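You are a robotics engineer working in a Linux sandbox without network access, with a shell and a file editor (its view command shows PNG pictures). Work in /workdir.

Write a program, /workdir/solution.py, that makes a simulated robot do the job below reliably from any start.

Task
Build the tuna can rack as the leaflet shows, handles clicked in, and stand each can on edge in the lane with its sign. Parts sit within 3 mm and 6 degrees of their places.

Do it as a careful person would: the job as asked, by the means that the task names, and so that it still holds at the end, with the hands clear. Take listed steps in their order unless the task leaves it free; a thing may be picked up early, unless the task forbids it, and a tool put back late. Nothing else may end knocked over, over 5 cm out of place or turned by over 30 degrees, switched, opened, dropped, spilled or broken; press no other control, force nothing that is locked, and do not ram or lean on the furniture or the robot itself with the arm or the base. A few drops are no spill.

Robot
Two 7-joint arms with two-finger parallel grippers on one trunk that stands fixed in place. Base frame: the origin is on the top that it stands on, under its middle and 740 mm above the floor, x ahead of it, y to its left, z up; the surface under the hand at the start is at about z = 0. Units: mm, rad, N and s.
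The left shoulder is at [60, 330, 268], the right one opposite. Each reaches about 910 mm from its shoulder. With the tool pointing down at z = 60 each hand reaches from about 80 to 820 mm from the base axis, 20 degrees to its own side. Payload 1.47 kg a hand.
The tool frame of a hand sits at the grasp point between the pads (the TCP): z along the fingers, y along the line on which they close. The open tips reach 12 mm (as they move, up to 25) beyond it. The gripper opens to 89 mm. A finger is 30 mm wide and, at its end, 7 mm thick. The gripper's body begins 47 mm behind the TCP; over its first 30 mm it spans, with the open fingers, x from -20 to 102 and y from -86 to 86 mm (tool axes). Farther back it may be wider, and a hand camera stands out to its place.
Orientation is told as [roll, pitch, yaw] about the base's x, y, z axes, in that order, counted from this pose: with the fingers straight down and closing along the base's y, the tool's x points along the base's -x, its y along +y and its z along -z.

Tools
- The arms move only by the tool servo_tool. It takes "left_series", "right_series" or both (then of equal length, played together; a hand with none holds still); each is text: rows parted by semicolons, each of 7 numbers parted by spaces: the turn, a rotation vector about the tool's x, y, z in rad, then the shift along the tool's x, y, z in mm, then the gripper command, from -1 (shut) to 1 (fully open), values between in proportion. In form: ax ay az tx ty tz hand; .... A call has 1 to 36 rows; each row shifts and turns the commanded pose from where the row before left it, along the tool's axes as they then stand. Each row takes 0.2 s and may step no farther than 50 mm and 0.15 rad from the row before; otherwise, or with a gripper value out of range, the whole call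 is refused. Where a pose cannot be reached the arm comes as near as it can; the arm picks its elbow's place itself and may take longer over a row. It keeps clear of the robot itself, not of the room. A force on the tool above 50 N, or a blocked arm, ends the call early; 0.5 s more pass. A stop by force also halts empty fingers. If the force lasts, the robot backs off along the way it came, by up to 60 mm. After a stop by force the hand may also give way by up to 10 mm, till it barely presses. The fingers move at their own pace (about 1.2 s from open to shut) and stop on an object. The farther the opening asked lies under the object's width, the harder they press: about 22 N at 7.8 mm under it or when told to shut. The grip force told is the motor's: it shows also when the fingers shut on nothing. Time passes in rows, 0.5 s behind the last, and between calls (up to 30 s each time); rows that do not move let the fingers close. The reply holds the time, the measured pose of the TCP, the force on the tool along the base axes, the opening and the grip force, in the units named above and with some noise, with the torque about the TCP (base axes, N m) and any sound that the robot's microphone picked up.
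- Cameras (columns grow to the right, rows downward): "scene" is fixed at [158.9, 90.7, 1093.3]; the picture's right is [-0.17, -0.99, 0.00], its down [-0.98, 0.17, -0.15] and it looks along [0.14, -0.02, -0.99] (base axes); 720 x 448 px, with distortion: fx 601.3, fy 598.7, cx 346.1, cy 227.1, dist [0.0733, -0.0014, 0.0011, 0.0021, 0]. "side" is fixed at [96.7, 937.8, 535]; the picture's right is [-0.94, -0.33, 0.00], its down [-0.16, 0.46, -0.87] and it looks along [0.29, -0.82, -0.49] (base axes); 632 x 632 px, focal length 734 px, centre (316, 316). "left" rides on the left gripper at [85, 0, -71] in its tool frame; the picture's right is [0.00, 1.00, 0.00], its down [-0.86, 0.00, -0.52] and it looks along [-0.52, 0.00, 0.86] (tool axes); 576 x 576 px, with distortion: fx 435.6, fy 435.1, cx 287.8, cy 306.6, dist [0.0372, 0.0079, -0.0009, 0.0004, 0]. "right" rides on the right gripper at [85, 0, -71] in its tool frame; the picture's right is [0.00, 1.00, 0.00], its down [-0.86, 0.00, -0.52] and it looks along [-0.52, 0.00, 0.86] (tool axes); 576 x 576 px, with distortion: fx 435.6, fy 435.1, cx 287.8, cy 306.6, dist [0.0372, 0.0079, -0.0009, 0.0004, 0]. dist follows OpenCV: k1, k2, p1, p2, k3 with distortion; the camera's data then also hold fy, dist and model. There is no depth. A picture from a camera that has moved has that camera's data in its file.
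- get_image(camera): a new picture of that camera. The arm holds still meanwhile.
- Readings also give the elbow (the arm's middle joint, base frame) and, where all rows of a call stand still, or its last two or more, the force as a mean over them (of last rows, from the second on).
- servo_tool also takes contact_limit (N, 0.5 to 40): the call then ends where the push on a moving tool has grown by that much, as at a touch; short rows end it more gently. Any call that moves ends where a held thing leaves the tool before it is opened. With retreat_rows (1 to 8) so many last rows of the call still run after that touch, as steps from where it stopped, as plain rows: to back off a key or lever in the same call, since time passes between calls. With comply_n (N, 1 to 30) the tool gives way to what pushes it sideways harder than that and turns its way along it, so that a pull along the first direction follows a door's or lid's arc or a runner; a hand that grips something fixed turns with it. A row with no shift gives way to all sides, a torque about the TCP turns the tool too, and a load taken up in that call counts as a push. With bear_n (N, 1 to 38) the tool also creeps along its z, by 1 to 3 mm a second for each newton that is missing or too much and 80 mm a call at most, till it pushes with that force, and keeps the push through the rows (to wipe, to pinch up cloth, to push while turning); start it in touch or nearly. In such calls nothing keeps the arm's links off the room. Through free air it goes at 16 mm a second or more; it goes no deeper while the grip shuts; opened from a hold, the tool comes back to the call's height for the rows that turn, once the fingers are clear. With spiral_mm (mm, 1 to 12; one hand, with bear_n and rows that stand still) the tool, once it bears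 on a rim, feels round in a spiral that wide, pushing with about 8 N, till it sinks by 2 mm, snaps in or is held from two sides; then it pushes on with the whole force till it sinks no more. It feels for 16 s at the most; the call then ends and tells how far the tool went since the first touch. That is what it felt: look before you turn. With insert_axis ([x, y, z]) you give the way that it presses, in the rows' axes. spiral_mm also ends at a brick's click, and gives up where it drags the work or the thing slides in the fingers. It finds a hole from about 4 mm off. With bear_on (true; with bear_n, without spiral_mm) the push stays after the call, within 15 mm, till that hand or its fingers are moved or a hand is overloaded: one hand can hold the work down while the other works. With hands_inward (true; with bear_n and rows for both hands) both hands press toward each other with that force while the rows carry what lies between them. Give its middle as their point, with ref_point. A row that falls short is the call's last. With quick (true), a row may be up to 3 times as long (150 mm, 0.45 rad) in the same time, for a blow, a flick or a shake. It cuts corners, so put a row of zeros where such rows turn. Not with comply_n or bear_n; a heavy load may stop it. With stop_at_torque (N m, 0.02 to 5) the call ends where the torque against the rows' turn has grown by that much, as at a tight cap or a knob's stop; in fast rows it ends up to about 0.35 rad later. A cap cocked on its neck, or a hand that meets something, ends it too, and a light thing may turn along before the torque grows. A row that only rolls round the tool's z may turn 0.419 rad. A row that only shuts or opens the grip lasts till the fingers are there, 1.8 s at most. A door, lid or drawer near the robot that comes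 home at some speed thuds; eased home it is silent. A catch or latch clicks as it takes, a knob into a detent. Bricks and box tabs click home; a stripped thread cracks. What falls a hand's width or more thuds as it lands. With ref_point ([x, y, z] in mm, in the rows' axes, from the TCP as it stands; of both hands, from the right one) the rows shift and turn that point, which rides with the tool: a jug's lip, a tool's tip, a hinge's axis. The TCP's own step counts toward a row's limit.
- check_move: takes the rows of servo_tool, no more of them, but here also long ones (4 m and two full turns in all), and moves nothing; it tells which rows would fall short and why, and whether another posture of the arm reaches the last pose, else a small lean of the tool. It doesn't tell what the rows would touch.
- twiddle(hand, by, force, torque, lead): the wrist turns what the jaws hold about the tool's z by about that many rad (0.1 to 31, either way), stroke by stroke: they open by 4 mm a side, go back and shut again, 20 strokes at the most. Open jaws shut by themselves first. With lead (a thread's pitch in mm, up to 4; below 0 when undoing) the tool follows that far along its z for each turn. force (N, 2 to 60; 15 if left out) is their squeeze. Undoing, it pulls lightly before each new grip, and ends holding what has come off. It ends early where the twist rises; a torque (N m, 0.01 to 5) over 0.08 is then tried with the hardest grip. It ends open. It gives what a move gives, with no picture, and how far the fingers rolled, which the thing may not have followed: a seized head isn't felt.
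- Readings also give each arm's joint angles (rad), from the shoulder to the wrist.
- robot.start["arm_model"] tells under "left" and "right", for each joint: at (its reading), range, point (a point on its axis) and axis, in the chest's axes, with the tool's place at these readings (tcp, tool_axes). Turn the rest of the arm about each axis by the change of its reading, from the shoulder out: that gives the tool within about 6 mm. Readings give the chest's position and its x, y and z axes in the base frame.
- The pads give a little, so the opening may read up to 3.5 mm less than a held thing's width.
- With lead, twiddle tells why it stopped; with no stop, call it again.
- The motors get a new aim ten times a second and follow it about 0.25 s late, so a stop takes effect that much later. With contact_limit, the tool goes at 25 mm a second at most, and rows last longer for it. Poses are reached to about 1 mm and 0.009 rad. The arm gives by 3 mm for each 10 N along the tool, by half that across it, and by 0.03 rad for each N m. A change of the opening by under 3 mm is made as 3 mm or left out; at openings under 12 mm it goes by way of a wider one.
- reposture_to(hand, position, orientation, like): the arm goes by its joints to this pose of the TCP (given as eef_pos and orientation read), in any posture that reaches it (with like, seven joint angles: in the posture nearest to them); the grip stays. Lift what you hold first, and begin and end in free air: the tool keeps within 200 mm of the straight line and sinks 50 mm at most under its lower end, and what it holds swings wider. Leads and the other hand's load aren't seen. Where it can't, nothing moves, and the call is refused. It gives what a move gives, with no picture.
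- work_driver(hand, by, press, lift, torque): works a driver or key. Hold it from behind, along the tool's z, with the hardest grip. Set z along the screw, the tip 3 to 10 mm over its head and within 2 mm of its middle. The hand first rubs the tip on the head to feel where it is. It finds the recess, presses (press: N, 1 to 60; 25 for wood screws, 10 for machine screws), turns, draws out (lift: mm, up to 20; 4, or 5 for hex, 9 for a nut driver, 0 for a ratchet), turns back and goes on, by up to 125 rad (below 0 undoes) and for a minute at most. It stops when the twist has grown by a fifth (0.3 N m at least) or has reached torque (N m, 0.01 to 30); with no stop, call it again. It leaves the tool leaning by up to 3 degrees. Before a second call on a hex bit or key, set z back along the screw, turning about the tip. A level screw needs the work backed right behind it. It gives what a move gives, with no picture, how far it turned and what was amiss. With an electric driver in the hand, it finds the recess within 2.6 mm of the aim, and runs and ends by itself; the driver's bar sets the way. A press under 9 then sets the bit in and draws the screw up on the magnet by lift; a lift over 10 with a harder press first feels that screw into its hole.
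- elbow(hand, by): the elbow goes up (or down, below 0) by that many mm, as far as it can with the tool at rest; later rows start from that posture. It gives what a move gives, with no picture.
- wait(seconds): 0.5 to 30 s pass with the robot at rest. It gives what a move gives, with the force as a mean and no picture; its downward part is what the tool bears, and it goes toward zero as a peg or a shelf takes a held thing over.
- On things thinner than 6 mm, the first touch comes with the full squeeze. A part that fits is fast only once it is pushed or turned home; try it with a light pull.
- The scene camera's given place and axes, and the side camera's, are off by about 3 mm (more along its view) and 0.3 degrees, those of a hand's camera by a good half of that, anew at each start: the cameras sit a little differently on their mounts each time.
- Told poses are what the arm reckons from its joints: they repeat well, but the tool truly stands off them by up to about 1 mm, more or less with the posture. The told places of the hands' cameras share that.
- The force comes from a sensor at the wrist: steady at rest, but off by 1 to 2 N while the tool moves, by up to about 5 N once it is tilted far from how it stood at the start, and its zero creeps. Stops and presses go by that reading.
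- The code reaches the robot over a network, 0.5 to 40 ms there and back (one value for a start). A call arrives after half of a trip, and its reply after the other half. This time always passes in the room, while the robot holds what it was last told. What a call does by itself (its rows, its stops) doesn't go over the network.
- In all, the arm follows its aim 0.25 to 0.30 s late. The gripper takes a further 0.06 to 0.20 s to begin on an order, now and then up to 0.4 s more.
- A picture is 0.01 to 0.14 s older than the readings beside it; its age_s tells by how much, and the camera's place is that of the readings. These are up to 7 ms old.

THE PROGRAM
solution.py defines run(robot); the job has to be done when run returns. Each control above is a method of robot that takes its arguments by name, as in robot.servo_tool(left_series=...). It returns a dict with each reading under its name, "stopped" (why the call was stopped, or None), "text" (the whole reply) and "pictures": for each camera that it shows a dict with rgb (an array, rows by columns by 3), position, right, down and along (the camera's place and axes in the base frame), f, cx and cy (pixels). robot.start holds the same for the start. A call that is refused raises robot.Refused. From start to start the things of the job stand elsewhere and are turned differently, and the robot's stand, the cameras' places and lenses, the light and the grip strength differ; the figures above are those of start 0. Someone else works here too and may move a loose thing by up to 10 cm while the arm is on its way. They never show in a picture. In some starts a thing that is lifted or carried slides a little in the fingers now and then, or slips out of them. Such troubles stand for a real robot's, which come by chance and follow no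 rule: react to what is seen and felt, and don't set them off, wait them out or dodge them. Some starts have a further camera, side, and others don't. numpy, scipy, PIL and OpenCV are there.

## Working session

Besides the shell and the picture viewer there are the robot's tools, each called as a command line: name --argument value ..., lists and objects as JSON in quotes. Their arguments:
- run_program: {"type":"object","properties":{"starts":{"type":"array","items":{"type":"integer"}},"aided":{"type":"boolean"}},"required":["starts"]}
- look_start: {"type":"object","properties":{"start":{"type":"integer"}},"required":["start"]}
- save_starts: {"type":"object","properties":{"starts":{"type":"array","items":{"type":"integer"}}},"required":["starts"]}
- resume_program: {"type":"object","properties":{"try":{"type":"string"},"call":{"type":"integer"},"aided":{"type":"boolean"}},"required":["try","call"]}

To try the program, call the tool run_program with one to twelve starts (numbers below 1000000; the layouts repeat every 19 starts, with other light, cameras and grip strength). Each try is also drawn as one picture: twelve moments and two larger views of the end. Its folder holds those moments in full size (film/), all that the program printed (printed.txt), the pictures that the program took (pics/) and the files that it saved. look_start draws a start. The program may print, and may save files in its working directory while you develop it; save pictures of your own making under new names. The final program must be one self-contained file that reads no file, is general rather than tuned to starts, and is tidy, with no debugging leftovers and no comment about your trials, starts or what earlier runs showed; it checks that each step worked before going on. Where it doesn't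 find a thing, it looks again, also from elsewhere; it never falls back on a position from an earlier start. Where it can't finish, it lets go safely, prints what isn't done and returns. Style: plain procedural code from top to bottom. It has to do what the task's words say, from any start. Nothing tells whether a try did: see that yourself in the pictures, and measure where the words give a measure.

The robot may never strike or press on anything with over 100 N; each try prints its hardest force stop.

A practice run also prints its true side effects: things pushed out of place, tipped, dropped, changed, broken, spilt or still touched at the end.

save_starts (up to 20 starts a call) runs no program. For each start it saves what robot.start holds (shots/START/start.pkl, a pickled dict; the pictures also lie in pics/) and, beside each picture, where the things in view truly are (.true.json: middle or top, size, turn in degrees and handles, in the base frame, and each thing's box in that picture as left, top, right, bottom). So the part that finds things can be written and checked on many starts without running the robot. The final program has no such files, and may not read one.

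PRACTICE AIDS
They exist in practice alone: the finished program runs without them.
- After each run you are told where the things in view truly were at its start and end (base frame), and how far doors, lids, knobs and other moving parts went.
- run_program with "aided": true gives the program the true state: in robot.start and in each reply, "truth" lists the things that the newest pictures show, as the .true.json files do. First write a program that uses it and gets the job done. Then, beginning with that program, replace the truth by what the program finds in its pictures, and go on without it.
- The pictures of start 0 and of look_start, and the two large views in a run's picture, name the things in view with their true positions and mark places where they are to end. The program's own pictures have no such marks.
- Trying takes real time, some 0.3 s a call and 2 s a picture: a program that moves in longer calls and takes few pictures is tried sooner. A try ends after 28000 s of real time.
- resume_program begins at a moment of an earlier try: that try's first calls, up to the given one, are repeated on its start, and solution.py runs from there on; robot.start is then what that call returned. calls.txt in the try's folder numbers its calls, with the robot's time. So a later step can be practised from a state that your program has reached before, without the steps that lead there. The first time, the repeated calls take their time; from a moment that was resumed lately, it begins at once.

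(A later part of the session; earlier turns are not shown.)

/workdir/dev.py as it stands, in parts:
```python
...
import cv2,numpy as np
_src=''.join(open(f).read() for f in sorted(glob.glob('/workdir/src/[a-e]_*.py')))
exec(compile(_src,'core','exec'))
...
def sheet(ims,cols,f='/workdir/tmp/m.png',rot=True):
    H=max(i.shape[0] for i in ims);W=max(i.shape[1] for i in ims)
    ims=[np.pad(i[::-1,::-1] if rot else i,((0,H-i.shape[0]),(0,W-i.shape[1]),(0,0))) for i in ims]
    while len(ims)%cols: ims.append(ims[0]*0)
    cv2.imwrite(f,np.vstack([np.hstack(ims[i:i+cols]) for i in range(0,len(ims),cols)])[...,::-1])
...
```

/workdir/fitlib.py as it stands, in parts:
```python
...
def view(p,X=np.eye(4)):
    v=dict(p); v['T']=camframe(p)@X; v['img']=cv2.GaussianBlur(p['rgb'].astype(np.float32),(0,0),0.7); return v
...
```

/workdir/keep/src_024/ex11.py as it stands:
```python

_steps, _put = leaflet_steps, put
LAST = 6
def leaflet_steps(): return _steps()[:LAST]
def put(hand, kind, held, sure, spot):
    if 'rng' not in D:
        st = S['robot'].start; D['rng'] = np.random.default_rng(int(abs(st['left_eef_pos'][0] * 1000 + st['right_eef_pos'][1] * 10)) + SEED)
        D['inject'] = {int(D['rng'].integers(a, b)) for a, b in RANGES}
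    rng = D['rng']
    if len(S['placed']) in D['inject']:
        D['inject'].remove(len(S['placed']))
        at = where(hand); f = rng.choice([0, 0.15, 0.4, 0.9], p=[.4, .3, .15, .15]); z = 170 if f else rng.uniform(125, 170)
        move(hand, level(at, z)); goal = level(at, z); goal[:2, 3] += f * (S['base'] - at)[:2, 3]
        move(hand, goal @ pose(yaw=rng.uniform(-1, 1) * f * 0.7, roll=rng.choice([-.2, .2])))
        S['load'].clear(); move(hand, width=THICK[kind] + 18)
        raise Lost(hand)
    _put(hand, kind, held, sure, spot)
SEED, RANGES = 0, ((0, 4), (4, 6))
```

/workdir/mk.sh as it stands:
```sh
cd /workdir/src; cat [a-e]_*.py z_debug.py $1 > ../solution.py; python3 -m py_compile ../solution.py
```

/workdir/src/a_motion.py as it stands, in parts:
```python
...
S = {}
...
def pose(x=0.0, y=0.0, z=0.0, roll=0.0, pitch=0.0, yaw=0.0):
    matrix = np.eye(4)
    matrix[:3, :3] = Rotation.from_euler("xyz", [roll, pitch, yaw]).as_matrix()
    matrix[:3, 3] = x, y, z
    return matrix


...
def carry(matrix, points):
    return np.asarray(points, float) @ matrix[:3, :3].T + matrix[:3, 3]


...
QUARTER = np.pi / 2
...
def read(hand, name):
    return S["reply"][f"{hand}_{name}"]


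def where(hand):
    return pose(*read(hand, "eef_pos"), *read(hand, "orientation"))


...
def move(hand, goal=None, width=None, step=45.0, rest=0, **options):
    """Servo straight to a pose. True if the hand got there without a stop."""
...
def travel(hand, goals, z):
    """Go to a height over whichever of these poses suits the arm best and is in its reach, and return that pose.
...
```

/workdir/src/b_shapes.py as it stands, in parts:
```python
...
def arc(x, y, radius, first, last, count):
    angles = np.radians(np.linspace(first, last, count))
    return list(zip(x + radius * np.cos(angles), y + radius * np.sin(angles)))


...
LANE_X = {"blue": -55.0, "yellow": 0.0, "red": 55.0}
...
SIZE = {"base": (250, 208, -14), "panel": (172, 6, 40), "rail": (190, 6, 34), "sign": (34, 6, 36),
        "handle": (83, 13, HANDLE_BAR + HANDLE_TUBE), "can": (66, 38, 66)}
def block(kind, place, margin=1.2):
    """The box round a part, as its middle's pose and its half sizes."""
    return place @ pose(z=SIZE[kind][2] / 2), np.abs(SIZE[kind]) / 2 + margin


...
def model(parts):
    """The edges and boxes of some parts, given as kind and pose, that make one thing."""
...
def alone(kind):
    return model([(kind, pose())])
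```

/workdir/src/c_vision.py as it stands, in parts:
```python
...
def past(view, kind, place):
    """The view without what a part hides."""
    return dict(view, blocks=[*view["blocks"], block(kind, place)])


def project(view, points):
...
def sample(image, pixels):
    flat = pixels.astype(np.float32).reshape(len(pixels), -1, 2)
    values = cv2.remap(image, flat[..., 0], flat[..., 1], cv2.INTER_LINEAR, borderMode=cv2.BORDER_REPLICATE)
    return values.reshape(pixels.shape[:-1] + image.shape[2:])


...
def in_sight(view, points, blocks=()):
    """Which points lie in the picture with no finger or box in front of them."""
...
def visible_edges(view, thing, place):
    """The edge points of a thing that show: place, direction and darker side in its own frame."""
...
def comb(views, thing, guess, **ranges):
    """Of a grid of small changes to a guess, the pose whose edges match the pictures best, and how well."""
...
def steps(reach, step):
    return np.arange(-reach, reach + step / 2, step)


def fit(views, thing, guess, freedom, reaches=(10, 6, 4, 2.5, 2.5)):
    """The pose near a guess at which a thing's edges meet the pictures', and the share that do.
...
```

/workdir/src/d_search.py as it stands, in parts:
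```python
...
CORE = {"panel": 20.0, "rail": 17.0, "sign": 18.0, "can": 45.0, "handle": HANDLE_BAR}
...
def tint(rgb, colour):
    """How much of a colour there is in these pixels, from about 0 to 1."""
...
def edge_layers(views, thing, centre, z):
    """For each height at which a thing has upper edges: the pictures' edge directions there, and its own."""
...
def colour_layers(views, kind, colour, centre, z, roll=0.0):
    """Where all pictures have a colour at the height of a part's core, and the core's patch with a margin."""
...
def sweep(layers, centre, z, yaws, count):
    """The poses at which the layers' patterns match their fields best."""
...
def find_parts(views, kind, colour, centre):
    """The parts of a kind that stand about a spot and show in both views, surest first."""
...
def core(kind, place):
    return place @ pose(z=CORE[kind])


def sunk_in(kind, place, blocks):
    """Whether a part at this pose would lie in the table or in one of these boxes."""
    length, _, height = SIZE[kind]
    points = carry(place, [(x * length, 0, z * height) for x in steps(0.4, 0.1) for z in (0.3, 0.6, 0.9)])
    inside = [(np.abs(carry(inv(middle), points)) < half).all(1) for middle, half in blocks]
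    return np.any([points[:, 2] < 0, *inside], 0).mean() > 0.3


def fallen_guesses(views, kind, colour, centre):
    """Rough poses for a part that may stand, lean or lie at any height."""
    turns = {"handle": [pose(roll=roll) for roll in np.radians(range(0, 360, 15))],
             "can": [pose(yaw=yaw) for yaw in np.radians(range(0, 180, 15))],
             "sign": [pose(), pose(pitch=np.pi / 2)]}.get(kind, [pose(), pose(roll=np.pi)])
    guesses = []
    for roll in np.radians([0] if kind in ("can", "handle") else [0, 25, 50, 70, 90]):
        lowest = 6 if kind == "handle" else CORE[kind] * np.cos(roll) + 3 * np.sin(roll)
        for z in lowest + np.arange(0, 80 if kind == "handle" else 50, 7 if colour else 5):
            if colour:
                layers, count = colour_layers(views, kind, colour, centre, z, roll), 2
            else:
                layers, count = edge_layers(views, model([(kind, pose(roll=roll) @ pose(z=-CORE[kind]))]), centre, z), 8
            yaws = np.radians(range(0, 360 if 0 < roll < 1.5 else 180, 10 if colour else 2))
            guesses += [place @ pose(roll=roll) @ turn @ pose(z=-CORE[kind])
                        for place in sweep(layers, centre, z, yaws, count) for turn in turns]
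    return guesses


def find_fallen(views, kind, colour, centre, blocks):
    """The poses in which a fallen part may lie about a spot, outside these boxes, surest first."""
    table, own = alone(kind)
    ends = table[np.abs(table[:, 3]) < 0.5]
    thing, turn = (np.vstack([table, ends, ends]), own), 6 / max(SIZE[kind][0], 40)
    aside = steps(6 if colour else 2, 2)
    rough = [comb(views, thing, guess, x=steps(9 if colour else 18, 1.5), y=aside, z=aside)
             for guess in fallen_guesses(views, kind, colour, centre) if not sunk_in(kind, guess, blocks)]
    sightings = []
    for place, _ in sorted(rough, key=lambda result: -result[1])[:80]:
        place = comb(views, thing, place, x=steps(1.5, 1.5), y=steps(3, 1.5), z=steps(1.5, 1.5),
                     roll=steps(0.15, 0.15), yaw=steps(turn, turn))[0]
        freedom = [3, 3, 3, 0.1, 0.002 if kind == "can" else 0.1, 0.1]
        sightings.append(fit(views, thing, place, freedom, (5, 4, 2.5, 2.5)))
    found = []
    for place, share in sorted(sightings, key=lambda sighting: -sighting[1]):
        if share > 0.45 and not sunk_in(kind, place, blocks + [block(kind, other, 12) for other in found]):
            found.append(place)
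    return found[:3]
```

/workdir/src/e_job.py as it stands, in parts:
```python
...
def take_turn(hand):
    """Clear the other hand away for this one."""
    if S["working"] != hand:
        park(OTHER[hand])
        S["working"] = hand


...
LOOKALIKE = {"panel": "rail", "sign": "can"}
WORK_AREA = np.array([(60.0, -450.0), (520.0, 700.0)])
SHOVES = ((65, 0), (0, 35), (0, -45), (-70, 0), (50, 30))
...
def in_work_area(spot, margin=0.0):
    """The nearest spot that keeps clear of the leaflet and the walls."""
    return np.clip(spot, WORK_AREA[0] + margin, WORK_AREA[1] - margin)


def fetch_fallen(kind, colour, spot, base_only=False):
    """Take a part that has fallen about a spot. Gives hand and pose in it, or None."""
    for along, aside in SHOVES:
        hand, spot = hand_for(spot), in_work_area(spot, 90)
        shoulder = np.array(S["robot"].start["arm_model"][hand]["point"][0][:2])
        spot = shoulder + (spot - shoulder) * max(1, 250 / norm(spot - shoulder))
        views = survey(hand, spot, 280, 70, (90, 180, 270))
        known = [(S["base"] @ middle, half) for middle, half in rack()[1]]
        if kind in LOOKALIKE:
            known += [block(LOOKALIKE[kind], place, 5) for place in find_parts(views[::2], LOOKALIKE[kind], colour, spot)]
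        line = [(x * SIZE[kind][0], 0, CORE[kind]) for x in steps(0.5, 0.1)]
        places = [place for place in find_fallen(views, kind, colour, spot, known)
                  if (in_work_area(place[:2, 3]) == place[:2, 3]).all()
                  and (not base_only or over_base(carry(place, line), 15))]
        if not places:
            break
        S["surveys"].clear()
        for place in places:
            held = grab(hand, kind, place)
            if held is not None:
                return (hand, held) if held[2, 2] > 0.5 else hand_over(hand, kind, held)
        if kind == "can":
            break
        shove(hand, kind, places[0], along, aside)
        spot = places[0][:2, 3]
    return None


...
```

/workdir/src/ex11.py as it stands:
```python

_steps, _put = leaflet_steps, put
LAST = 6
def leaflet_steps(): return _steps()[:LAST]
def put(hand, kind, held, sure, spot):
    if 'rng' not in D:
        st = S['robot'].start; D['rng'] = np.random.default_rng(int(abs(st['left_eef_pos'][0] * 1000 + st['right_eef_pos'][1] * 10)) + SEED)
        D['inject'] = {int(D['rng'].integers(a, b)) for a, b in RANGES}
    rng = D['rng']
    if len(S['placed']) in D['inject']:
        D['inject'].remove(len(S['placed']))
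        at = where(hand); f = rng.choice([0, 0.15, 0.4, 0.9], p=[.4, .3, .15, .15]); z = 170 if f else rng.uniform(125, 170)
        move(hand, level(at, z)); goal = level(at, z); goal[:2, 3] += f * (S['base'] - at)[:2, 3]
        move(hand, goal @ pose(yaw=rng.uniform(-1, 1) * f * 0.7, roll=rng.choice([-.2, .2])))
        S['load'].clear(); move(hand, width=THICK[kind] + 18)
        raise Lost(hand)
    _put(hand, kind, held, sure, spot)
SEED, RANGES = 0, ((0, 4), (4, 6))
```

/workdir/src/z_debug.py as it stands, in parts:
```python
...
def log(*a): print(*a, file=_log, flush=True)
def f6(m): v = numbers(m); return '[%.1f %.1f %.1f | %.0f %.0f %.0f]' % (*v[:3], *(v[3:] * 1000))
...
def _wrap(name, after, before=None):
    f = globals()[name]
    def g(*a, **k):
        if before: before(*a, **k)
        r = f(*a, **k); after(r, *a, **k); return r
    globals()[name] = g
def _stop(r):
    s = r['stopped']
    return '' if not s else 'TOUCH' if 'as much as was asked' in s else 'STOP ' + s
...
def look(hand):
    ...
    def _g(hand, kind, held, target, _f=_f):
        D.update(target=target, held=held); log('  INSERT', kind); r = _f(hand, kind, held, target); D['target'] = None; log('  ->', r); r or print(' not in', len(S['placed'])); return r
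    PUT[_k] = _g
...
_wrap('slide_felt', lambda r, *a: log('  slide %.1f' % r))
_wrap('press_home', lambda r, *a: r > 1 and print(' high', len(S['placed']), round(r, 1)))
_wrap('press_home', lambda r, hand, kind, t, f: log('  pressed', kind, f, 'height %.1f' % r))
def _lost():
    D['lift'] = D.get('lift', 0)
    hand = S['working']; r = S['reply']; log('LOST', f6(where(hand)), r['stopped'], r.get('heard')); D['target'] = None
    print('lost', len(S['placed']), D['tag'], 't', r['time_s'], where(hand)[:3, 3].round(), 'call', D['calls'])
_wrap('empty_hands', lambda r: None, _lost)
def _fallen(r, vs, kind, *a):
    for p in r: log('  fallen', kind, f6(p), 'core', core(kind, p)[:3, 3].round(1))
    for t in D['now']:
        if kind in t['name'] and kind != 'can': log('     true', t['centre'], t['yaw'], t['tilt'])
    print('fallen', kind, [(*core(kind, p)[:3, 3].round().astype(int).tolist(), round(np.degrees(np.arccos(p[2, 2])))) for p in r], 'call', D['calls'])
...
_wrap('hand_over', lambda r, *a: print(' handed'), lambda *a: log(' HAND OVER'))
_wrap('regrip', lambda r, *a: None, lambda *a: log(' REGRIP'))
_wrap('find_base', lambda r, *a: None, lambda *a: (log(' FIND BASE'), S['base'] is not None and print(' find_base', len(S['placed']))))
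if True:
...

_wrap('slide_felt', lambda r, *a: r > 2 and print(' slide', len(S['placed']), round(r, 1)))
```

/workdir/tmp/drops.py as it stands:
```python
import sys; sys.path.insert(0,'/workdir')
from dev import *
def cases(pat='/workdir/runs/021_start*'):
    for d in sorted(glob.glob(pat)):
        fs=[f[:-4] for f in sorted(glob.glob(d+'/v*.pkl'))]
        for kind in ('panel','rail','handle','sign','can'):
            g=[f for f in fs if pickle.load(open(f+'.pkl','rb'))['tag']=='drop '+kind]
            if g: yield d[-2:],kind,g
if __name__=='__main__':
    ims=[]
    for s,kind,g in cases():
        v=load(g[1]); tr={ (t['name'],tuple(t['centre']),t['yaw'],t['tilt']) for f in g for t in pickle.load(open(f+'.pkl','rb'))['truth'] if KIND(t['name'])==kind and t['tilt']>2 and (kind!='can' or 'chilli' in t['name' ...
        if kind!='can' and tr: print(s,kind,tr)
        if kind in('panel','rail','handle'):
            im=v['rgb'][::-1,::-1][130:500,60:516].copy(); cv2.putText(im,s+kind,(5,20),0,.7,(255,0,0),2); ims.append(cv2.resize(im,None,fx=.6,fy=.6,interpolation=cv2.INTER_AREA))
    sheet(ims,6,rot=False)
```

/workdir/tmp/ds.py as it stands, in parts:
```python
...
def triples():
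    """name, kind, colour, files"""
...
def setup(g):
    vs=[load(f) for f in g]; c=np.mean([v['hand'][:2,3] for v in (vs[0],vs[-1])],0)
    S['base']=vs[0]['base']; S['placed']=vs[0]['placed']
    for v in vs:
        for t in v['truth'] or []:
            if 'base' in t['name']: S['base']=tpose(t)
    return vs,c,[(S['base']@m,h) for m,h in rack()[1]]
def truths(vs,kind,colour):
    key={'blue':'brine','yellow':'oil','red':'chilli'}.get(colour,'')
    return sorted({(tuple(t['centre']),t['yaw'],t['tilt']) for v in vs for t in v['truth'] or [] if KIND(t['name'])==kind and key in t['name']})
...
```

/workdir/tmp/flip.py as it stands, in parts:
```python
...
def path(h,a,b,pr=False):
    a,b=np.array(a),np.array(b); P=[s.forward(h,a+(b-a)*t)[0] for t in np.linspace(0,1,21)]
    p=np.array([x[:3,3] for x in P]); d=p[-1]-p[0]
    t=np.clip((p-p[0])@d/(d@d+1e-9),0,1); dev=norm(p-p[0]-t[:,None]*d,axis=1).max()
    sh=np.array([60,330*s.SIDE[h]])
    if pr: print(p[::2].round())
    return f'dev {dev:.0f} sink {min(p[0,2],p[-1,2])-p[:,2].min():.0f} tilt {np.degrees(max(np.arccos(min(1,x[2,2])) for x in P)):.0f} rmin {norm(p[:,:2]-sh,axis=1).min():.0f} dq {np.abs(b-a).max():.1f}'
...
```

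View /workdir/tmp/m.png

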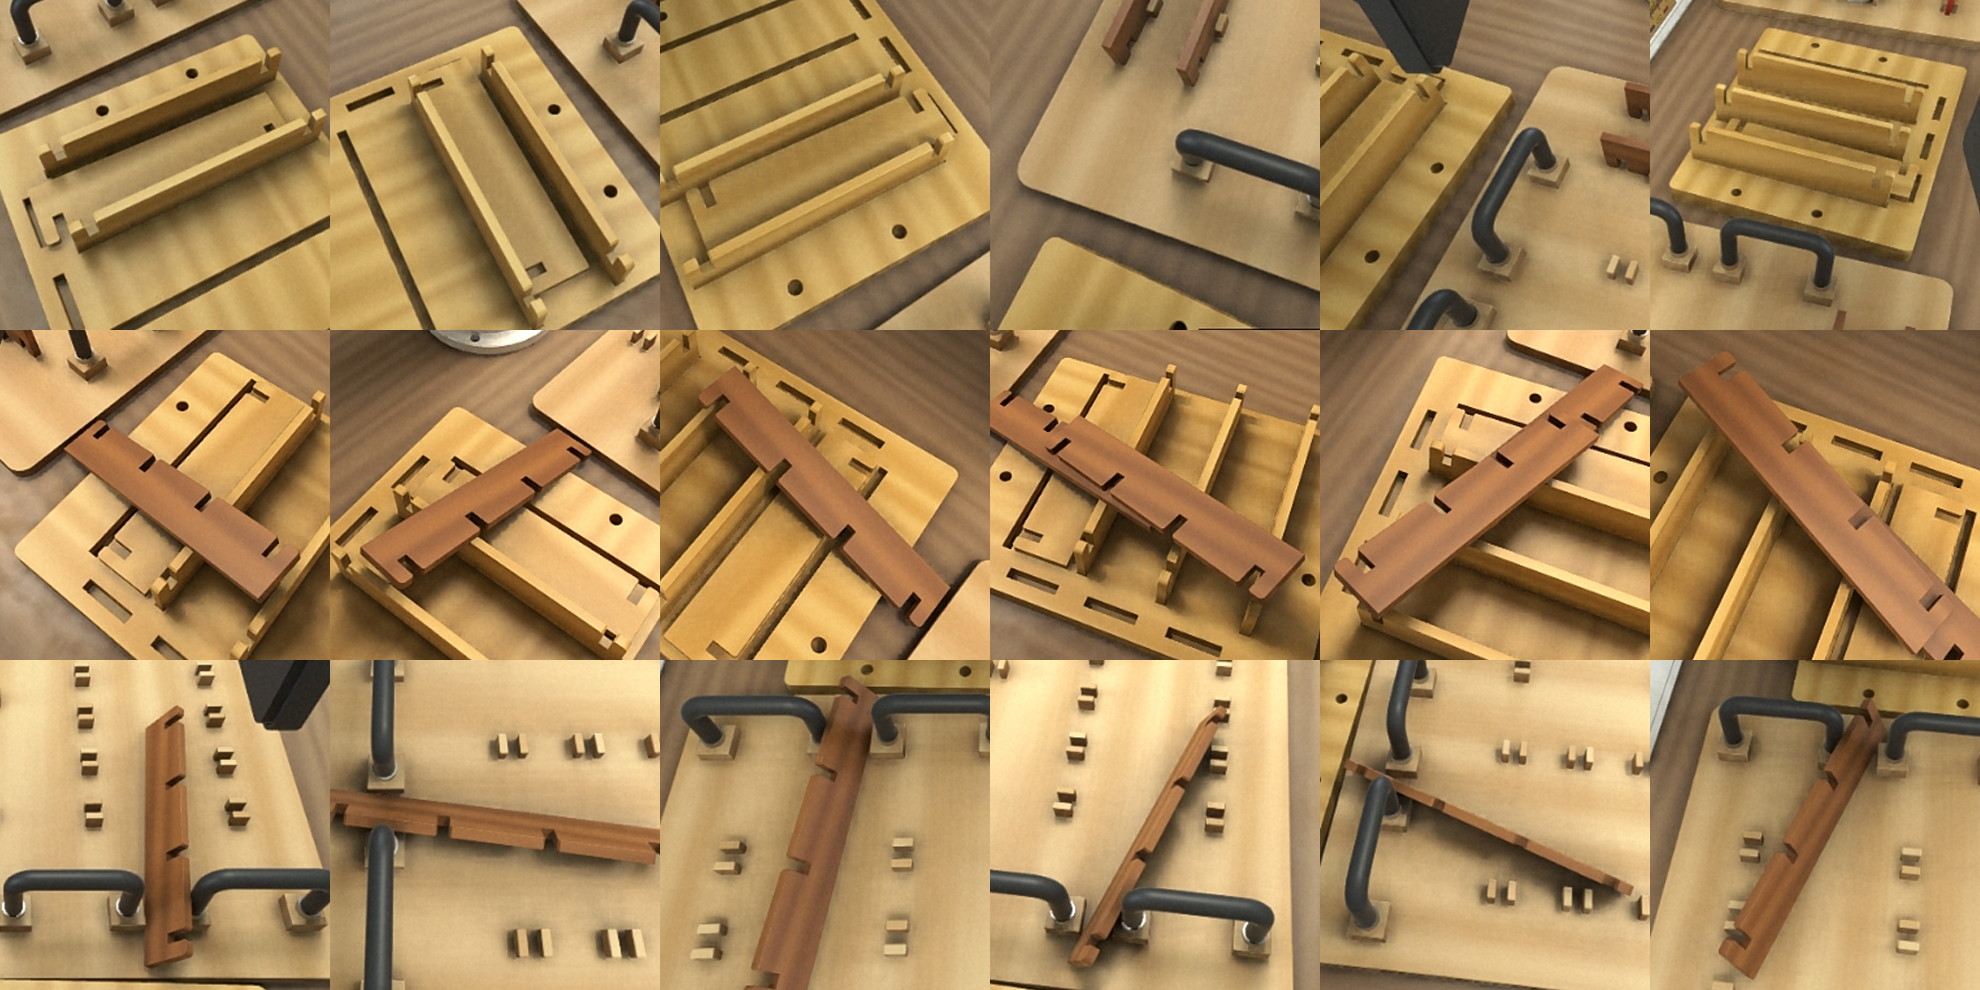

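```bash
cd /workdir; cat > tmp/t18.py <<'E'
import sys; sys.path.insert(0,'/workdir'); sys.path.insert(0,'/workdir/tmp')
from ds import *
import dev
def guesses2(views, kind, centre):
    out=[]
    for roll in np.radians([0, 25, 50, 70, 90]):
        lowest = CORE[kind] * np.cos(roll) + 3 * np.sin(roll)
        for z in lowest + np.arange(0, 60, 5):
            layers = edge_layers(views, model([(kind, pose(roll=roll) @ pose(z=-CORE[kind]))]), centre, z)
            yaws = np.radians(range(0, 360 if 0 < roll < 1.5 else 180, 2))
            out += [place @ pose(roll=roll,pitch=p) @ turn @ pose(z=-CORE[kind]) for place in sweep(layers, centre, z, yaws, 8) for turn in [pose(), pose(roll=np.pi)][:1+(roll>0)] for p in ((0,-.2,.2) if z>lowest else (0,))]
    return out
def search(views,kind,centre,blocks):
    t0=time.time()
    table, own = alone(kind)
    ends = table[np.abs(table[:, 3]) < 0.5]
    thing, turn = (np.vstack([table, ends, ends]), own), 6 / max(SIZE[kind][0], 40)
    aside = steps(2, 2); G=[g for g in guesses2(views, kind, centre) if not sunk_in(kind, g, blocks)]; t1=time.time()
    rough = [comb(views, thing, guess, x=steps(18, 2), y=aside, z=aside) for guess in G]; t2=time.time()
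    out=[]
    for place, r in sorted(rough, key=lambda result: -result[1])[:120]:
        place = comb(views, thing, place, x=steps(1.5, 1.5), y=steps(3, 1.5), z=steps(1.5, 1.5), roll=steps(0.15, 0.15), yaw=steps(2*turn, turn))[0]
        out.append(fit(views, thing, place, [3, 3, 3, 0.1, 0.1, 0.1], (5, 4, 2.5, 2.5)))
    print('t %.0f %.0f %.0f n %d'%(t1-t0,t2-t1,time.time()-t2,len(G)),end=' ')
    return out
TT={t[0]:t for t in triples()}
for n in ['023_46:0','023_40:2','023_46:1','023_40:7','023_46:2','023_46:11','023_46:6','023_40:4','024_64:0','024_64:1'][int(sys.argv[1])::2]:
    name,kind,colour,g=TT[n]; vs,c,blocks=setup(g); T=[t for t in truths(vs,kind,colour) if t[2]>8]
    for k,spot in S['placed']: vs=[past(v,k,S['base']@spot) for v in vs]
    C=search(vs,kind,c,blocks); found=[]; out=[]
    for place,share in sorted(C,key=lambda s:-s[1]):
        if share>0.40 and not sunk_in(kind,place,blocks+[block(kind,o,12) for o in found]):
            found.append(place); k=core(kind,place)[:3,3]
            out.append('%.2f %s t%.0f p%.0f n%d'%(share,k.round().astype(int),np.degrees(np.arccos(place[2,2])),np.degrees(np.arcsin(place[2,0])),sum(len(visible_edges(v,alone(kind),place)[0]) for v in vs)))
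    print(name,kind,' | '.join(out),'TRUE',T,flush=True)
E
cat tmp/par.sh; sh tmp/par.sh tmp/t18.py
```

```text
cd /workdir; (OMP_NUM_THREADS=1 timeout 570 python3 $1 0 $2 > tmp/o0.txt 2>&1 &  OMP_NUM_THREADS=1 timeout 570 python3 $1 1 $2 > tmp/o1.txt 2>&1; wait); cat tmp/o0.txt tmp/o1.txt
t 75 44 12 n 2046 023_46:0 panel  TRUE [((345.0, 164.0, 17.0), -5.0, 90)]
t 75 44 12 n 2044 023_46:1 panel  TRUE [((346.0, 165.0, 17.0), -5.0, 90)]
t 67 45 11 n 2441 023_46:2 panel  TRUE [((346.0, 165.0, 17.0), -5.0, 90)]
t 63 38 10 n 2083 023_46:6 panel 0.69 [395 163  16] t89 p0 n366 TRUE [((396.0, 164.0, 17.0), -4.0, 90)]
t 78 45 13 n 2216 023_40:2 rail 0.48 [330 245  23] t145 p-0 n430 TRUE [((215.0, 164.0, 38.0), -91.0, 92)]
t 73 46 13 n 2202 023_40:7 rail 0.71 [215  93  65] t84 p-14 n634 TRUE [((215.0, 94.0, 65.0), -110.0, 84), ((236.0, 171.0, 38.0), -107.0, 96)]
t 69 41 10 n 2320 023_46:11 rail  TRUE [((427.0, 365.0, 27.0), -111.0, 156)]
t 61 37 10 n 2193 023_40:4 rail  TRUE [((197.0, 95.0, 79.0), -85.0, 16), ((237.0, 170.0, 38.0), -107.0, 96)]
```

```bash
cd /workdir; cat > tmp/ed.py <<'E'
def sub(f,a,b,n=1):
    s=open(f).read(); assert s.count(a)>=1,(f,a); assert n!=1 or s.count(a)==1,(f,a,s.count(a)); open(f,'w').write(s.replace(a,b))
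def swap(f,a,b,new):
    s=open(f).read(); i=s.index(a); j=s.index(b,i+1) if b else len(s); open(f,'w').write(s[:i]+new+s[j:])
A,B,C,D,E,Z=('/workdir/src/'+n+'.py' for n in ('a_motion','b_shapes','c_vision','d_search','e_job','z_debug'))
E
python3 - <<'X'
import sys; sys.path.insert(0,'tmp')
from ed import *
swap(D,'def fallen_guesses(',None,'''def fallen_guesses(views, kind, colour, centre):
    """Rough poses for a part that may stand, lean or lie at any height."""
    turns = {"handle": [pose(roll=roll) for roll in np.radians(range(0, 360, 15))],
             "can": [pose(yaw=yaw) for yaw in np.radians(range(0, 180, 15))],
             "sign": [pose(), pose(pitch=QUARTER)]}.get(kind, [pose(), pose(roll=np.pi)])
    guesses = []
    for roll in np.radians([0] if kind in ("can", "handle") else [0, 25, 50, 70, 90]):
        lowest = 6 if kind == "handle" else CORE[kind] * np.cos(roll) + 3 * np.sin(roll)
        for z in lowest + np.arange(0, 80 if kind == "handle" else 60, 7 if colour else 5):
            if colour:
                layers, count, pitches = colour_layers(views, kind, colour, centre, z, roll), 2, [0]
            else:
                rolled = model([(kind, pose(roll=roll) @ pose(z=-CORE[kind]))])
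                layers, count, pitches = edge_layers(views, rolled, centre, z), 8, [0, -0.2, 0.2]
            yaws = np.radians(range(0, 360 if 0 < roll < 1.5 else 180, 10 if colour else 2))
            guesses += [place @ pose(roll=roll, pitch=pitch) @ turn @ pose(z=-CORE[kind])
                        for place in sweep(layers, centre, z, yaws, count) for pitch in pitches for turn in turns]
    in_lanes = [S["base"] @ pose(x, y, 3, roll=roll, yaw=QUARTER) @ pose(z=-CORE[kind])
                for x in LANE_X.values() for y in range(-60, 90, 30) for roll in (QUARTER, -QUARTER)]
    return guesses if colour else [guess for guess in guesses + in_lanes if guess[2, 2] > -0.96]


def find_fallen(views, kind, colour, centre, blocks):
    """The poses in which a fallen part may lie about a spot, outside these boxes, surest first."""
    table, own = alone(kind)
    ends = table[np.abs(table[:, 3]) < 0.5]
    thing, turn = (np.vstack([table, ends, ends]), own), 6 / max(SIZE[kind][0], 40)
    aside = steps(6 if colour else 2, 2)
    rough = [comb(views, thing, guess, x=steps(9 if colour else 18, 1.5), y=aside, z=aside)
             for guess in fallen_guesses(views, kind, colour, centre) if not sunk_in(kind, guess, blocks)]
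    sightings = []
    for place, _ in sorted(rough, key=lambda result: -result[1])[:120]:
        place = comb(views, thing, place, x=steps(1.5, 1.5), y=steps(3, 1.5), z=steps(1.5, 1.5),
                     roll=steps(0.15, 0.15), yaw=steps(2 * turn, turn))[0]
        freedom = [3, 3, 3, 0.1, 0.002 if kind == "can" else 0.1, 0.1]
        sightings.append(fit(views, thing, place, freedom, (5, 4, 2.5, 2.5)))
    found = []
    for place, share in sorted(sightings, key=lambda sighting: -sighting[1]):
        shown = sum(len(visible_edges(view, thing, place)[0]) for view in views)
        taken = blocks + [block(kind, other, 12) for other in found]
        if share > (0.45 if colour else 0.49) and shown > len(thing[0]) / 2 and not sunk_in(kind, place, taken):
            found.append(place)
    return found[:3]
''')
sub(E,'''        known = [(S["base"] @ middle''','''        for other, place in S["placed"]:
            views = [past(view, other, S["base"] @ place) for view in views]
        known = [(S["base"] @ middle''')
sub(E,'(520.0, 700.0)','(500.0, 700.0)')
sub(E,'in_work_area(spot, 90)','in_work_area(spot, 80)')
X
cat > tmp/t18.py <<'E'
import sys; sys.path.insert(0,'/workdir'); sys.path.insert(0,'/workdir/tmp')
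from ds import *
TT={t[0]:t for t in triples()}
for n in sys.argv[2].split(',')[int(sys.argv[1])::2]:
    name,kind,colour,g=TT[n]; vs,c,blocks=setup(g); T=[t for t in truths(vs,kind,colour) if t[2]>8 or colour]
    for k,spot in S['placed']: vs=[past(v,k,S['base']@spot) for v in vs]
    if kind in LOOKALIKE: blocks+=[block(LOOKALIKE[kind],p,5) for p in find_parts(vs[::2],LOOKALIKE[kind],colour,c)]
    out=[]
    for place in find_fallen(vs,kind,colour,c,blocks):
        k=core(kind,place)[:3,3]; share=fit(vs,alone(kind),place,[3,3,3,.1,.1,.1],(2.5,))[1]
        out.append('%.2f %s t%.0f p%.0f n%.1f'%(share,k.round().astype(int),np.degrees(np.arccos(place[2,2])),np.degrees(np.arcsin(place[2,0])),sum(len(visible_edges(v,alone(kind),place)[0]) for v in vs)/len(alone(kind)[0])))
    print(name,kind,' | '.join(out),'TRUE',T,flush=True)
E
sh tmp/par.sh tmp/t18.py 023_46:0,023_46:1,024_64:0,024_64:1,021_20sign,021_38sign,021_20handle,021_20can,021_40sign,021_40can
```

```text
023_46:0 panel 0.75 [345 164  16] t89 p0 n0.8 TRUE [((345.0, 164.0, 17.0), -5.0, 90)]
024_64:0 panel 0.73 [338 477  20] t65 p-0 n1.6 TRUE [((339.0, 476.0, 21.0), 3.0, 65)]
021_20sign sign 0.35 [ 340 -431   56] t78 p-8 n0.8 | 0.40 [ 423 -279   26] t7 p2 n1.4 | 0.41 [ 318 -464   39] t88 p3 n0.9 TRUE [((215.0, -200.0, 28.0), -89.0, 0)]
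021_20handle handle 0.71 [324 213  20] t92 p1 n2.1 | 0.61 [294 309  63] t11 p-1 n1.9 TRUE []
021_40sign sign 0.51 [ 319 -460   48] t60 p12 n0.6 | 0.44 [ 410 -270   43] t87 p-7 n1.6 | 0.50 [ 220 -199   37] t92 p-87 n2.3 TRUE [((215.0, -200.0, 28.0), -91.0, 0)]
023_46:1 panel 0.70 [346 165  17] t89 p0 n0.8 TRUE [((346.0, 165.0, 17.0), -5.0, 90)]
024_64:1 panel 0.65 [338 477  21] t65 p-0 n1.6 TRUE [((339.0, 476.0, 21.0), 3.0, 65)]
021_38sign sign 0.43 [ 319 -437   71] t82 p-32 n0.9 | 0.37 [ 305 -487   16] t64 p-24 n0.9 TRUE [((265.0, -200.0, 28.0), -90.0, 0)]
021_20can can 0.71 [ 407 -201   55] t0 p0 n1.8 | 0.71 [ 316 -277   55] t0 p0 n1.8 TRUE [((315.0, -276.0, 43.0), 178.0, 90), ((406.0, -200.0, 43.0), -180.0, 90)]
021_40can can 0.70 [ 407 -200   55] t0 p-0 n1.8 | 0.74 [ 317 -285   56] t0 p0 n1.8 TRUE [((316.0, -284.0, 43.0), -180.0, 90), ((406.0, -200.0, 43.0), -180.0, 90)]
```

```bash
cd /workdir; cat > tmp/t19.py <<'E'
import sys; sys.path.insert(0,'/workdir'); sys.path.insert(0,'/workdir/tmp')
from ds import *
TT={t[0]:t for t in triples()}
def contrast(views,kind,colour,place):
    ring=np.array([(x,0,z) for x,z in arc(0,0,1,0,345,24)]); out=[]
    for r in (12,31):
        w=carry(core(kind,place),ring*r)
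        out.append(np.mean(np.concatenate([tint(sample(v['image'],project(v,w)),colour)[in_sight(v,w)] for v in views])))
    return out
N=[n for n in TT if TT[n][1]=='sign' and n.startswith('021')]+['024_57:1','024_59:3','024_62:3','024_63:4','024_66:3','024_68:8']
for n in N[int(sys.argv[1])::2]:
    name,kind,colour,g=TT[n]; vs,c,blocks=setup(g); T=truths(vs,kind,colour)
    for k,spot in S['placed']: vs=[past(v,k,S['base']@spot) for v in vs]
    C=sightings(vs,kind,colour,c,blocks); found=[]; out=[]
    for place,share in sorted(C,key=lambda s:-s[1]):
        a,b=contrast(vs,kind,colour,place)
        if share>0.42 and a-b>0.2 and not sunk_in(kind,place,blocks+[block(kind,o,12) for o in found]):
            found.append(place); k=core(kind,place)[:3,3]
            out.append('%.2f in%.2f out%.2f %s up%.0f'%(share,a,b,k.round().astype(int),np.degrees(np.arccos(abs(place[2,1])))))
    print(name,colour,' | '.join(out[:4]),'TRUE',T,flush=True)
E
sh tmp/par.sh tmp/t19.py 2>&1 | grep -v Warn | sed -E 's/ +/ /g; s/\.0,/,/g; s/\.0\)/)/g'
```

```text
021_20sign blue 0.54 in0.75 out0.14 [ 340 -431 56] up15 | 0.48 in0.54 out0.22 [ 411 -283 21] up5 | 0.48 in0.68 out0.36 [ 306 -464 30] up33 | 0.46 in0.78 out0.35 [ 416 -322 24] up33 TRUE [((215, -200, 28), -89, 0)]
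021_40sign blue 0.55 in0.63 out0.41 [ 321 -458 38] up75 | 0.53 in0.63 out0.30 [ 413 -273 37] up16 | 0.50 in0.68 out0.29 [ 419 -296 6] up22 | 0.48 in0.61 out0.14 [ 303 -118 51] up9 TRUE [((215, -200, 28), -91, 0)]
021_44sign blue 0.50 in0.64 out0.27 [ 305 -123 19] up14 | 0.48 in0.46 out0.05 [280 -42 23] up78 | 0.48 in0.79 out0.30 [ 399 -253 65] up77 | 0.47 in0.55 out0.25 [ 328 -119 72] up7 TRUE [((275, -45, 22), -94, 70)]
021_50sign blue 0.61 in0.70 out0.44 [ 428 -269 13] up19 | 0.55 in0.73 out0.18 [ 395 -238 65] up25 | 0.53 in0.83 out0.29 [ 349 -425 18] up39 | 0.53 in0.49 out0.19 [ 391 -231 31] up8 TRUE [((215, -147, 28), -90, 0)]
024_57:1 blue 0.56 in0.70 out0.44 [ 349 -495 7] up31 | 0.49 in0.74 out0.31 [ 371 -436 59] up56 | 0.47 in0.67 out0.27 [ 364 -118 64] up53 | 0.46 in0.58 out0.21 [ 440 -285 43] up18 TRUE [((265, -200, 28), -90, 0)]
024_62:3 blue 0.52 in0.53 out0.15 [ 307 -107 49] up39 | 0.50 in0.62 out0.15 [ 394 -292 48] up5 | 0.49 in0.78 out0.41 [ 395 -509 28] up40 | 0.48 in0.59 out0.11 [ 406 -285 71] up13 TRUE [((220, -201, 28), -90, 0)]
024_66:3 yellow 0.51 in0.76 out0.47 [ 356 -151 28] up33 | 0.49 in0.34 out0.14 [577 66 57] up28 | 0.46 in0.65 out0.41 [468 -82 60] up45 | 0.44 in0.85 out0.55 [ 345 -138 75] up40 TRUE [((230, -216, 28), -100, 0)]
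021_38sign blue 0.56 in0.62 out0.40 [ 319 -437 70] up33 | 0.50 in0.61 out0.27 [ 452 -295 56] up14 | 0.49 in0.74 out0.09 [ 359 -116 77] up11 | 0.46 in0.61 out0.34 [ 449 -294 26] up13 TRUE [((265, -200, 28), -90, 0)]
021_41sign blue 0.58 in0.32 out0.08 [ 269 -247 30] up79 | 0.50 in0.75 out0.15 [ 361 -165 72] up11 | 0.49 in0.61 out0.19 [ 351 -163 44] up5 | 0.47 in0.69 out0.39 [ 469 -333 30] up25 TRUE [((265, -249, 28), -90, 0)]
021_47sign blue 0.52 in0.67 out0.16 [ 423 -232 67] up30 | 0.51 in0.58 out0.29 [ 347 -434 14] up47 | 0.51 in0.70 out0.25 [ 436 -250 12] up28 | 0.49 in0.65 out0.17 [344 -57 59] up15 TRUE [((252, -137, 28), -94, 0)]
021_53sign blue 0.49 in0.76 out0.41 [ 322 -468 25] up45 | 0.49 in0.63 out0.34 [ 412 -293 14] up21 | 0.47 in0.88 out0.15 [ 336 -422 58] up8 | 0.46 in0.75 out0.13 [ 307 -115 74] up12 TRUE [((211, -200, 28), -91, 0)]
024_59:3 blue 0.52 in0.57 out0.27 [ 412 -275 45] up73 | 0.50 in0.65 out0.08 [ 306 -122 73] up31 | 0.49 in0.83 out0.43 [ 390 -296 49] up47 | 0.44 in0.48 out0.17 [ 410 -292 6] up3 TRUE [((207, -256, 28), -94, 0)]
024_63:4 blue 0.57 in0.75 out0.25 [ 394 -296 68] up43 | 0.53 in0.80 out0.26 [ 413 -327 14] up53 | 0.53 in0.81 out0.09 [ 309 -119 72] up30 | 0.51 in0.43 out0.19 [ 392 -313 13] up6 TRUE [((217, -201, 28), -91, 0)]
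024_68:8 blue 0.51 in0.87 out0.60 [ 293 -567 28] up27 | 0.51 in0.54 out0.16 [ 330 -123 80] up77 | 0.47 in0.77 out0.55 [ 410 -542 58] up41 | 0.43 in0.84 out0.61 [ 289 -586 10] up8 TRUE [((215, -196, 28), -88, 0)]
```

```bash
cd /workdir; python3 - <<'X'
s=open('tmp/t19.py').read()
s=s.replace("N=[n for","""def small_only(view, colour):
    patches = cv2.morphologyEx((tint(view["image"], colour) > 0.45).astype(np.uint8), cv2.MORPH_CLOSE, np.ones((7, 7)))
    _, labels, boxes, _ = cv2.connectedComponentsWithStats(patches)
    large = (boxes[:, 2:4].max(1) > 70)[labels] & (labels > 0)
    return dict(view, image=np.where(large[..., None], 128, view["image"]).astype(np.float32))
N=[n for""")
s=s.replace("    C=sightings(","    vs=[small_only(v,colour) for v in vs]\n    if n in('021_20sign','024_66:3'): sheet([v['image'].astype(np.uint8) for v in vs],3,'/workdir/tmp/m%s.png'%n[4:6])\n    C=sightings(").replace("a-b>0.2","a-b>0.0")
open('tmp/t19.py','w').write(s)
X
sh tmp/par.sh tmp/t19.py 2>&1 | grep -v Warn | sed -E 's/ +/ /g; s/\.0,/,/g; s/\.0\)/)/g'; python3 -c "
import cv2,numpy as np; cv2.imwrite('tmp/m.png',cv2.resize(np.vstack([cv2.imread('tmp/m20.png'),cv2.imread('tmp/m66.png')]),None,fx=.8,fy=.8))"
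```

```text
021_20sign blue 0.67 in0.32 out0.13 [ 218 -199 28] up79 | 0.47 in0.19 out0.05 [ 392 -283 26] up8 | 0.46 in0.36 out0.08 [ 389 -286 67] up49 | 0.43 in0.19 out0.07 [ 404 -295 1] up7 TRUE [((215, -200, 28), -89, 0)]
021_40sign blue 0.69 in0.23 out0.05 [ 217 -202 29] up87 | 0.55 in0.05 out0.02 [ 314 -473 20] up18 | 0.50 in0.23 out0.11 [ 421 -297 4] up19 | 0.47 in0.22 out0.07 [ 425 -274 29] up85 TRUE [((215, -200, 28), -91, 0)]
021_44sign blue 0.69 in0.51 out0.34 [ 402 -262 59] up32 | 0.58 in0.45 out0.25 [ 430 -297 21] up27 | 0.58 in0.84 out0.14 [523 19 42] up82 | 0.49 in0.43 out0.07 [277 -36 18] up89 TRUE [((275, -45, 22), -94, 70)]
021_50sign blue 0.60 in0.28 out0.00 [ 214 -147 27] up90 | 0.52 in0.10 out0.06 [ 4 -25 61] up27 | 0.51 in0.36 out0.15 [ 386 -242 54] up46 | 0.51 in0.48 out0.14 [ 406 -256 16] up28 TRUE [((215, -147, 28), -90, 0)]
024_57:1 blue 0.67 in0.20 out0.04 [ 268 -201 29] up79 | 0.52 in0.03 out0.02 [ 380 -116 68] up20 | 0.44 in0.00 out0.00 [ 361 -198 60] up64 TRUE [((265, -200, 28), -90, 0)]
024_62:3 blue 0.68 in0.07 out0.00 [ 223 -202 29] up77 | 0.53 in0.24 out0.06 [ 317 -115 72] up9 | 0.51 in0.16 out0.11 [315 -90 14] up13 | 0.46 in0.24 out0.07 [300 -94 35] up25 TRUE [((220, -201, 28), -90, 0)]
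024_66:3 yellow 0.50 in0.19 out0.11 [282 144 68] up84 | 0.48 in0.27 out0.24 [403 164 40] up38 | 0.48 in0.30 out0.24 [331 158 52] up81 | 0.43 in0.30 out0.20 [401 95 33] up13 TRUE [((230, -216, 28), -100, 0)]
021_38sign blue 0.72 in0.34 out0.12 [ 269 -200 28] up79 | 0.49 in0.13 out0.05 [ 351 -430 58] up89 | 0.46 in0.48 out0.06 [ 303 -486 19] up46 TRUE [((265, -200, 28), -90, 0)]
021_41sign blue 0.74 in0.52 out0.16 [ 266 -249 28] up90 | 0.53 in0.03 out0.00 [ 446 -165 69] up26 | 0.44 in0.03 out0.00 [ 345 -251 62] up59 TRUE [((265, -249, 28), -90, 0)]
021_47sign blue 0.60 in0.22 out0.01 [ 253 -136 28] up80 | 0.55 in0.31 out0.15 [ 445 -237 15] up19 | 0.48 in0.55 out0.13 [ 423 -232 68] up25 | 0.47 in0.01 out0.01 [ 15 -25 64] up71 TRUE [((252, -137, 28), -94, 0)]
021_53sign blue 0.69 in0.36 out0.14 [ 214 -199 28] up79 | 0.45 in0.26 out0.09 [ 421 -278 26] up63 | 0.43 in0.28 out0.14 [ 385 -290 52] up6 TRUE [((211, -200, 28), -91, 0)]
024_59:3 blue 0.68 in0.35 out0.15 [ 207 -255 29] up89 | 0.53 in0.39 out0.12 [ 391 -278 72] up39 | 0.50 in0.40 out0.30 [ 422 -307 39] up57 | 0.43 in0.20 out0.14 [ 413 -278 30] up30 TRUE [((207, -256, 28), -94, 0)]
024_63:4 blue 0.70 in0.35 out0.13 [ 220 -201 28] up78 | 0.51 in0.31 out0.22 [ 416 -291 22] up29 | 0.48 in0.56 out0.15 [ 393 -296 67] up44 | 0.48 in0.18 out0.12 [ 394 -321 18] up40 TRUE [((217, -201, 28), -91, 0)]
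024_68:8 blue 0.55 in0.51 out0.27 [ 321 -112 67] up40 | 0.52 in0.41 out0.10 [282 -79 23] up65 | 0.52 in0.28 out0.19 [302 -94 41] up34 | 0.51 in0.27 out0.12 [ 315 -129 53] up67 TRUE [((215, -196, 28), -88, 0)]
```

View /workdir/tmp/m.png

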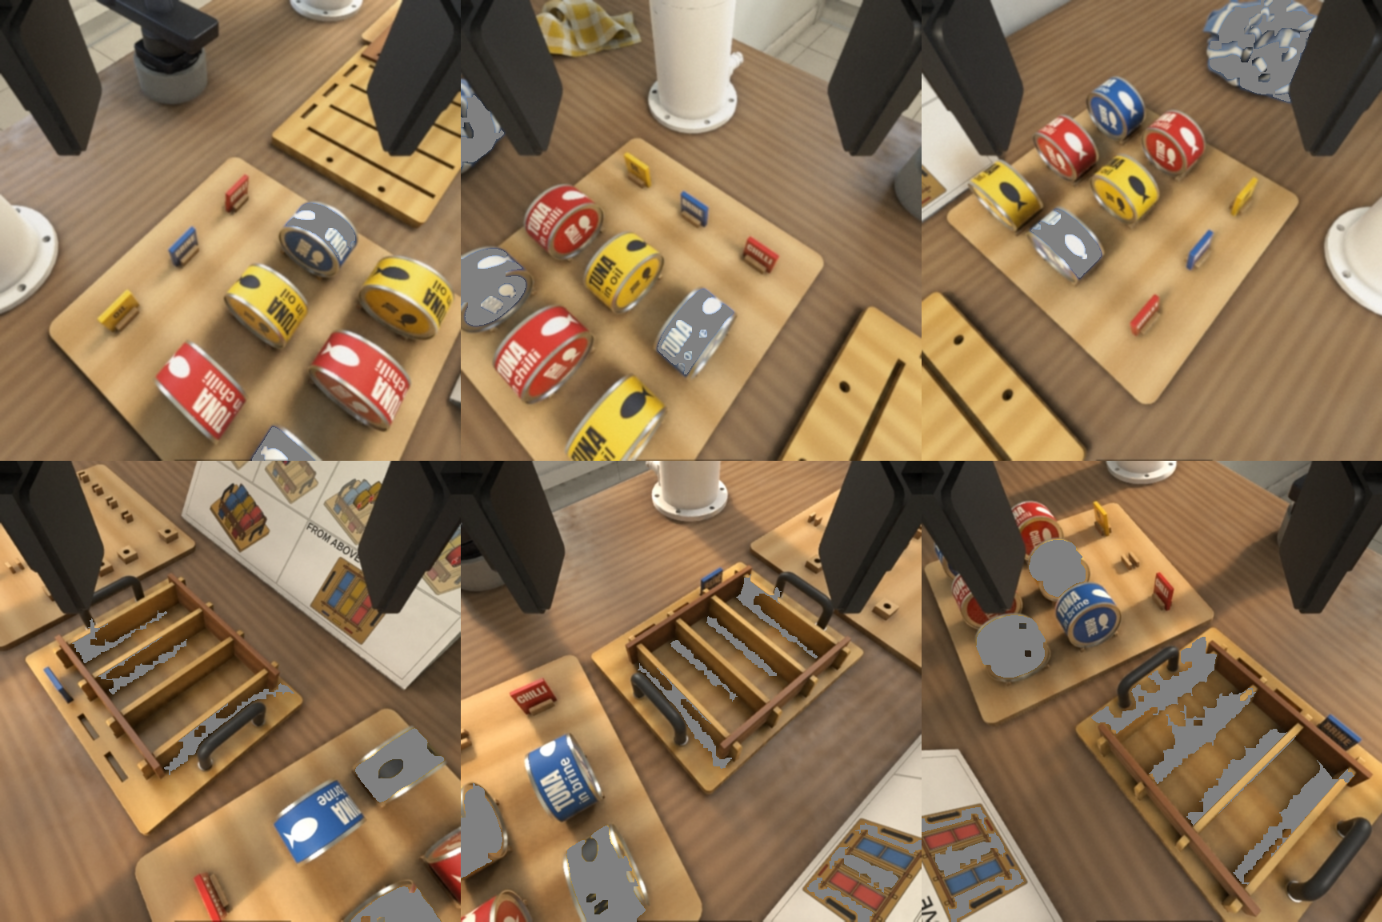

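```bash
cd /workdir; python3 - <<'X'
import sys; sys.path.insert(0,'tmp')
from ed import *
sub(D,'def fallen_guesses(','''def small_only(view, colour):
    """The view with the patches of a colour that are too large for a sign painted grey."""
    patches = cv2.morphologyEx((tint(view["image"], colour) > 0.45).astype(np.uint8), cv2.MORPH_CLOSE, np.ones((7, 7)))
    _, labels, boxes, _ = cv2.connectedComponentsWithStats(patches)
    large = (boxes[:, 2:4].max(1) > 70)[labels] & (labels > 0)
    return dict(view, image=np.where(large[..., None], np.float32(128), view["image"]))


def fallen_guesses(''')
sub(D,'''    aside = steps(6 if colour else 2, 2)
''','''    aside = steps(6 if colour else 2, 2)
    if kind == "sign":
        views = [small_only(view, colour) for view in views]
''')
sub(D,'0.45 if colour else 0.49','0.57 if colour else 0.49')
swap(Z,'def _fallen(',"_wrap('regrip'",'''def say(*a): print(*a, end='; ')
def _fallen(r, vs, kind, *a):
    for p in r: log('  fallen', kind, f6(p), 'core', core(kind, p)[:3, 3].round(1))
    for t in D['now']:
        if kind in t['name'] and kind != 'can' and t['tilt'] > 2: log('     true', t['centre'], t['yaw'], t['tilt'])
    log(' SEARCHED call', D['calls']); say('F', *['%d,%d,%d/%d' % (*core(kind, p)[:3, 3], np.degrees(np.arccos(p[2, 2]))) for p in r[:1]])
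_wrap('find_fallen', _fallen)
_wrap('grab', lambda r, *a: (log('  grabbed', r is not None and f6(r)), say('g+' if r is not None else 'g-')), lambda *a: log(' GRAB'))
_wrap('shove', lambda r, *a: None, lambda *a: (log(' SHOVE', a[3:]), say('sh')))
_wrap('hand_over', lambda r, *a: say('handed'), lambda *a: log(' HAND OVER'))
''')
sub(Z,"(log(' FIND BASE'), S['base'] is not None and print(' find_base', len(S['placed'])))","log(' FIND BASE')")
sub(Z,"print('lost', len(S['placed']), D['tag'], 't', r['time_s'], where(hand)[:3, 3].round(), 'call', D['calls'])","say('LOST', len(S['placed']), D['tag'][:4], '%d,%d,%d' % tuple(where(hand)[:3, 3]), 'c%d' % D['calls'])")
sub(Z,"print(' slide', len(S['placed']), round(r, 1))","say('slide', len(S['placed']), round(r, 1))")
sub(Z,"print(' high', len(S['placed']), round(r, 1))","say('high', len(S['placed']), round(r, 1))")
sub(Z,"print(' not in', len(S['placed']))","say('not in', len(S['placed']))")
sub(Z,"def _stop(r):","def say(*a): print(*a, end='; ')\ndef _stop(r):")
sub(Z,"def say(*a): print(*a, end='; ')\ndef _fallen","def _fallen")
X
cat >> src/ex11.py <<'E'
_park = park
def park(hand):
    _park(hand)
    if len(S['placed']) == LAST and hand == S['working'] and not D.get('seen'):
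        D['seen'] = 1
        try:
            take_turn('right'); move('right', width=20); travel('right', [pose(250, -160, 130, yaw=-0.2)], 130); D['tag'] = 'front'; look('right'); _park('right')
        except GiveUp: pass
E
sed -i 's/^SEED, RANGES = 0/SEED, RANGES = 1/' src/ex11.py; sh mk.sh ex11.py
```

```text
(no output)
```

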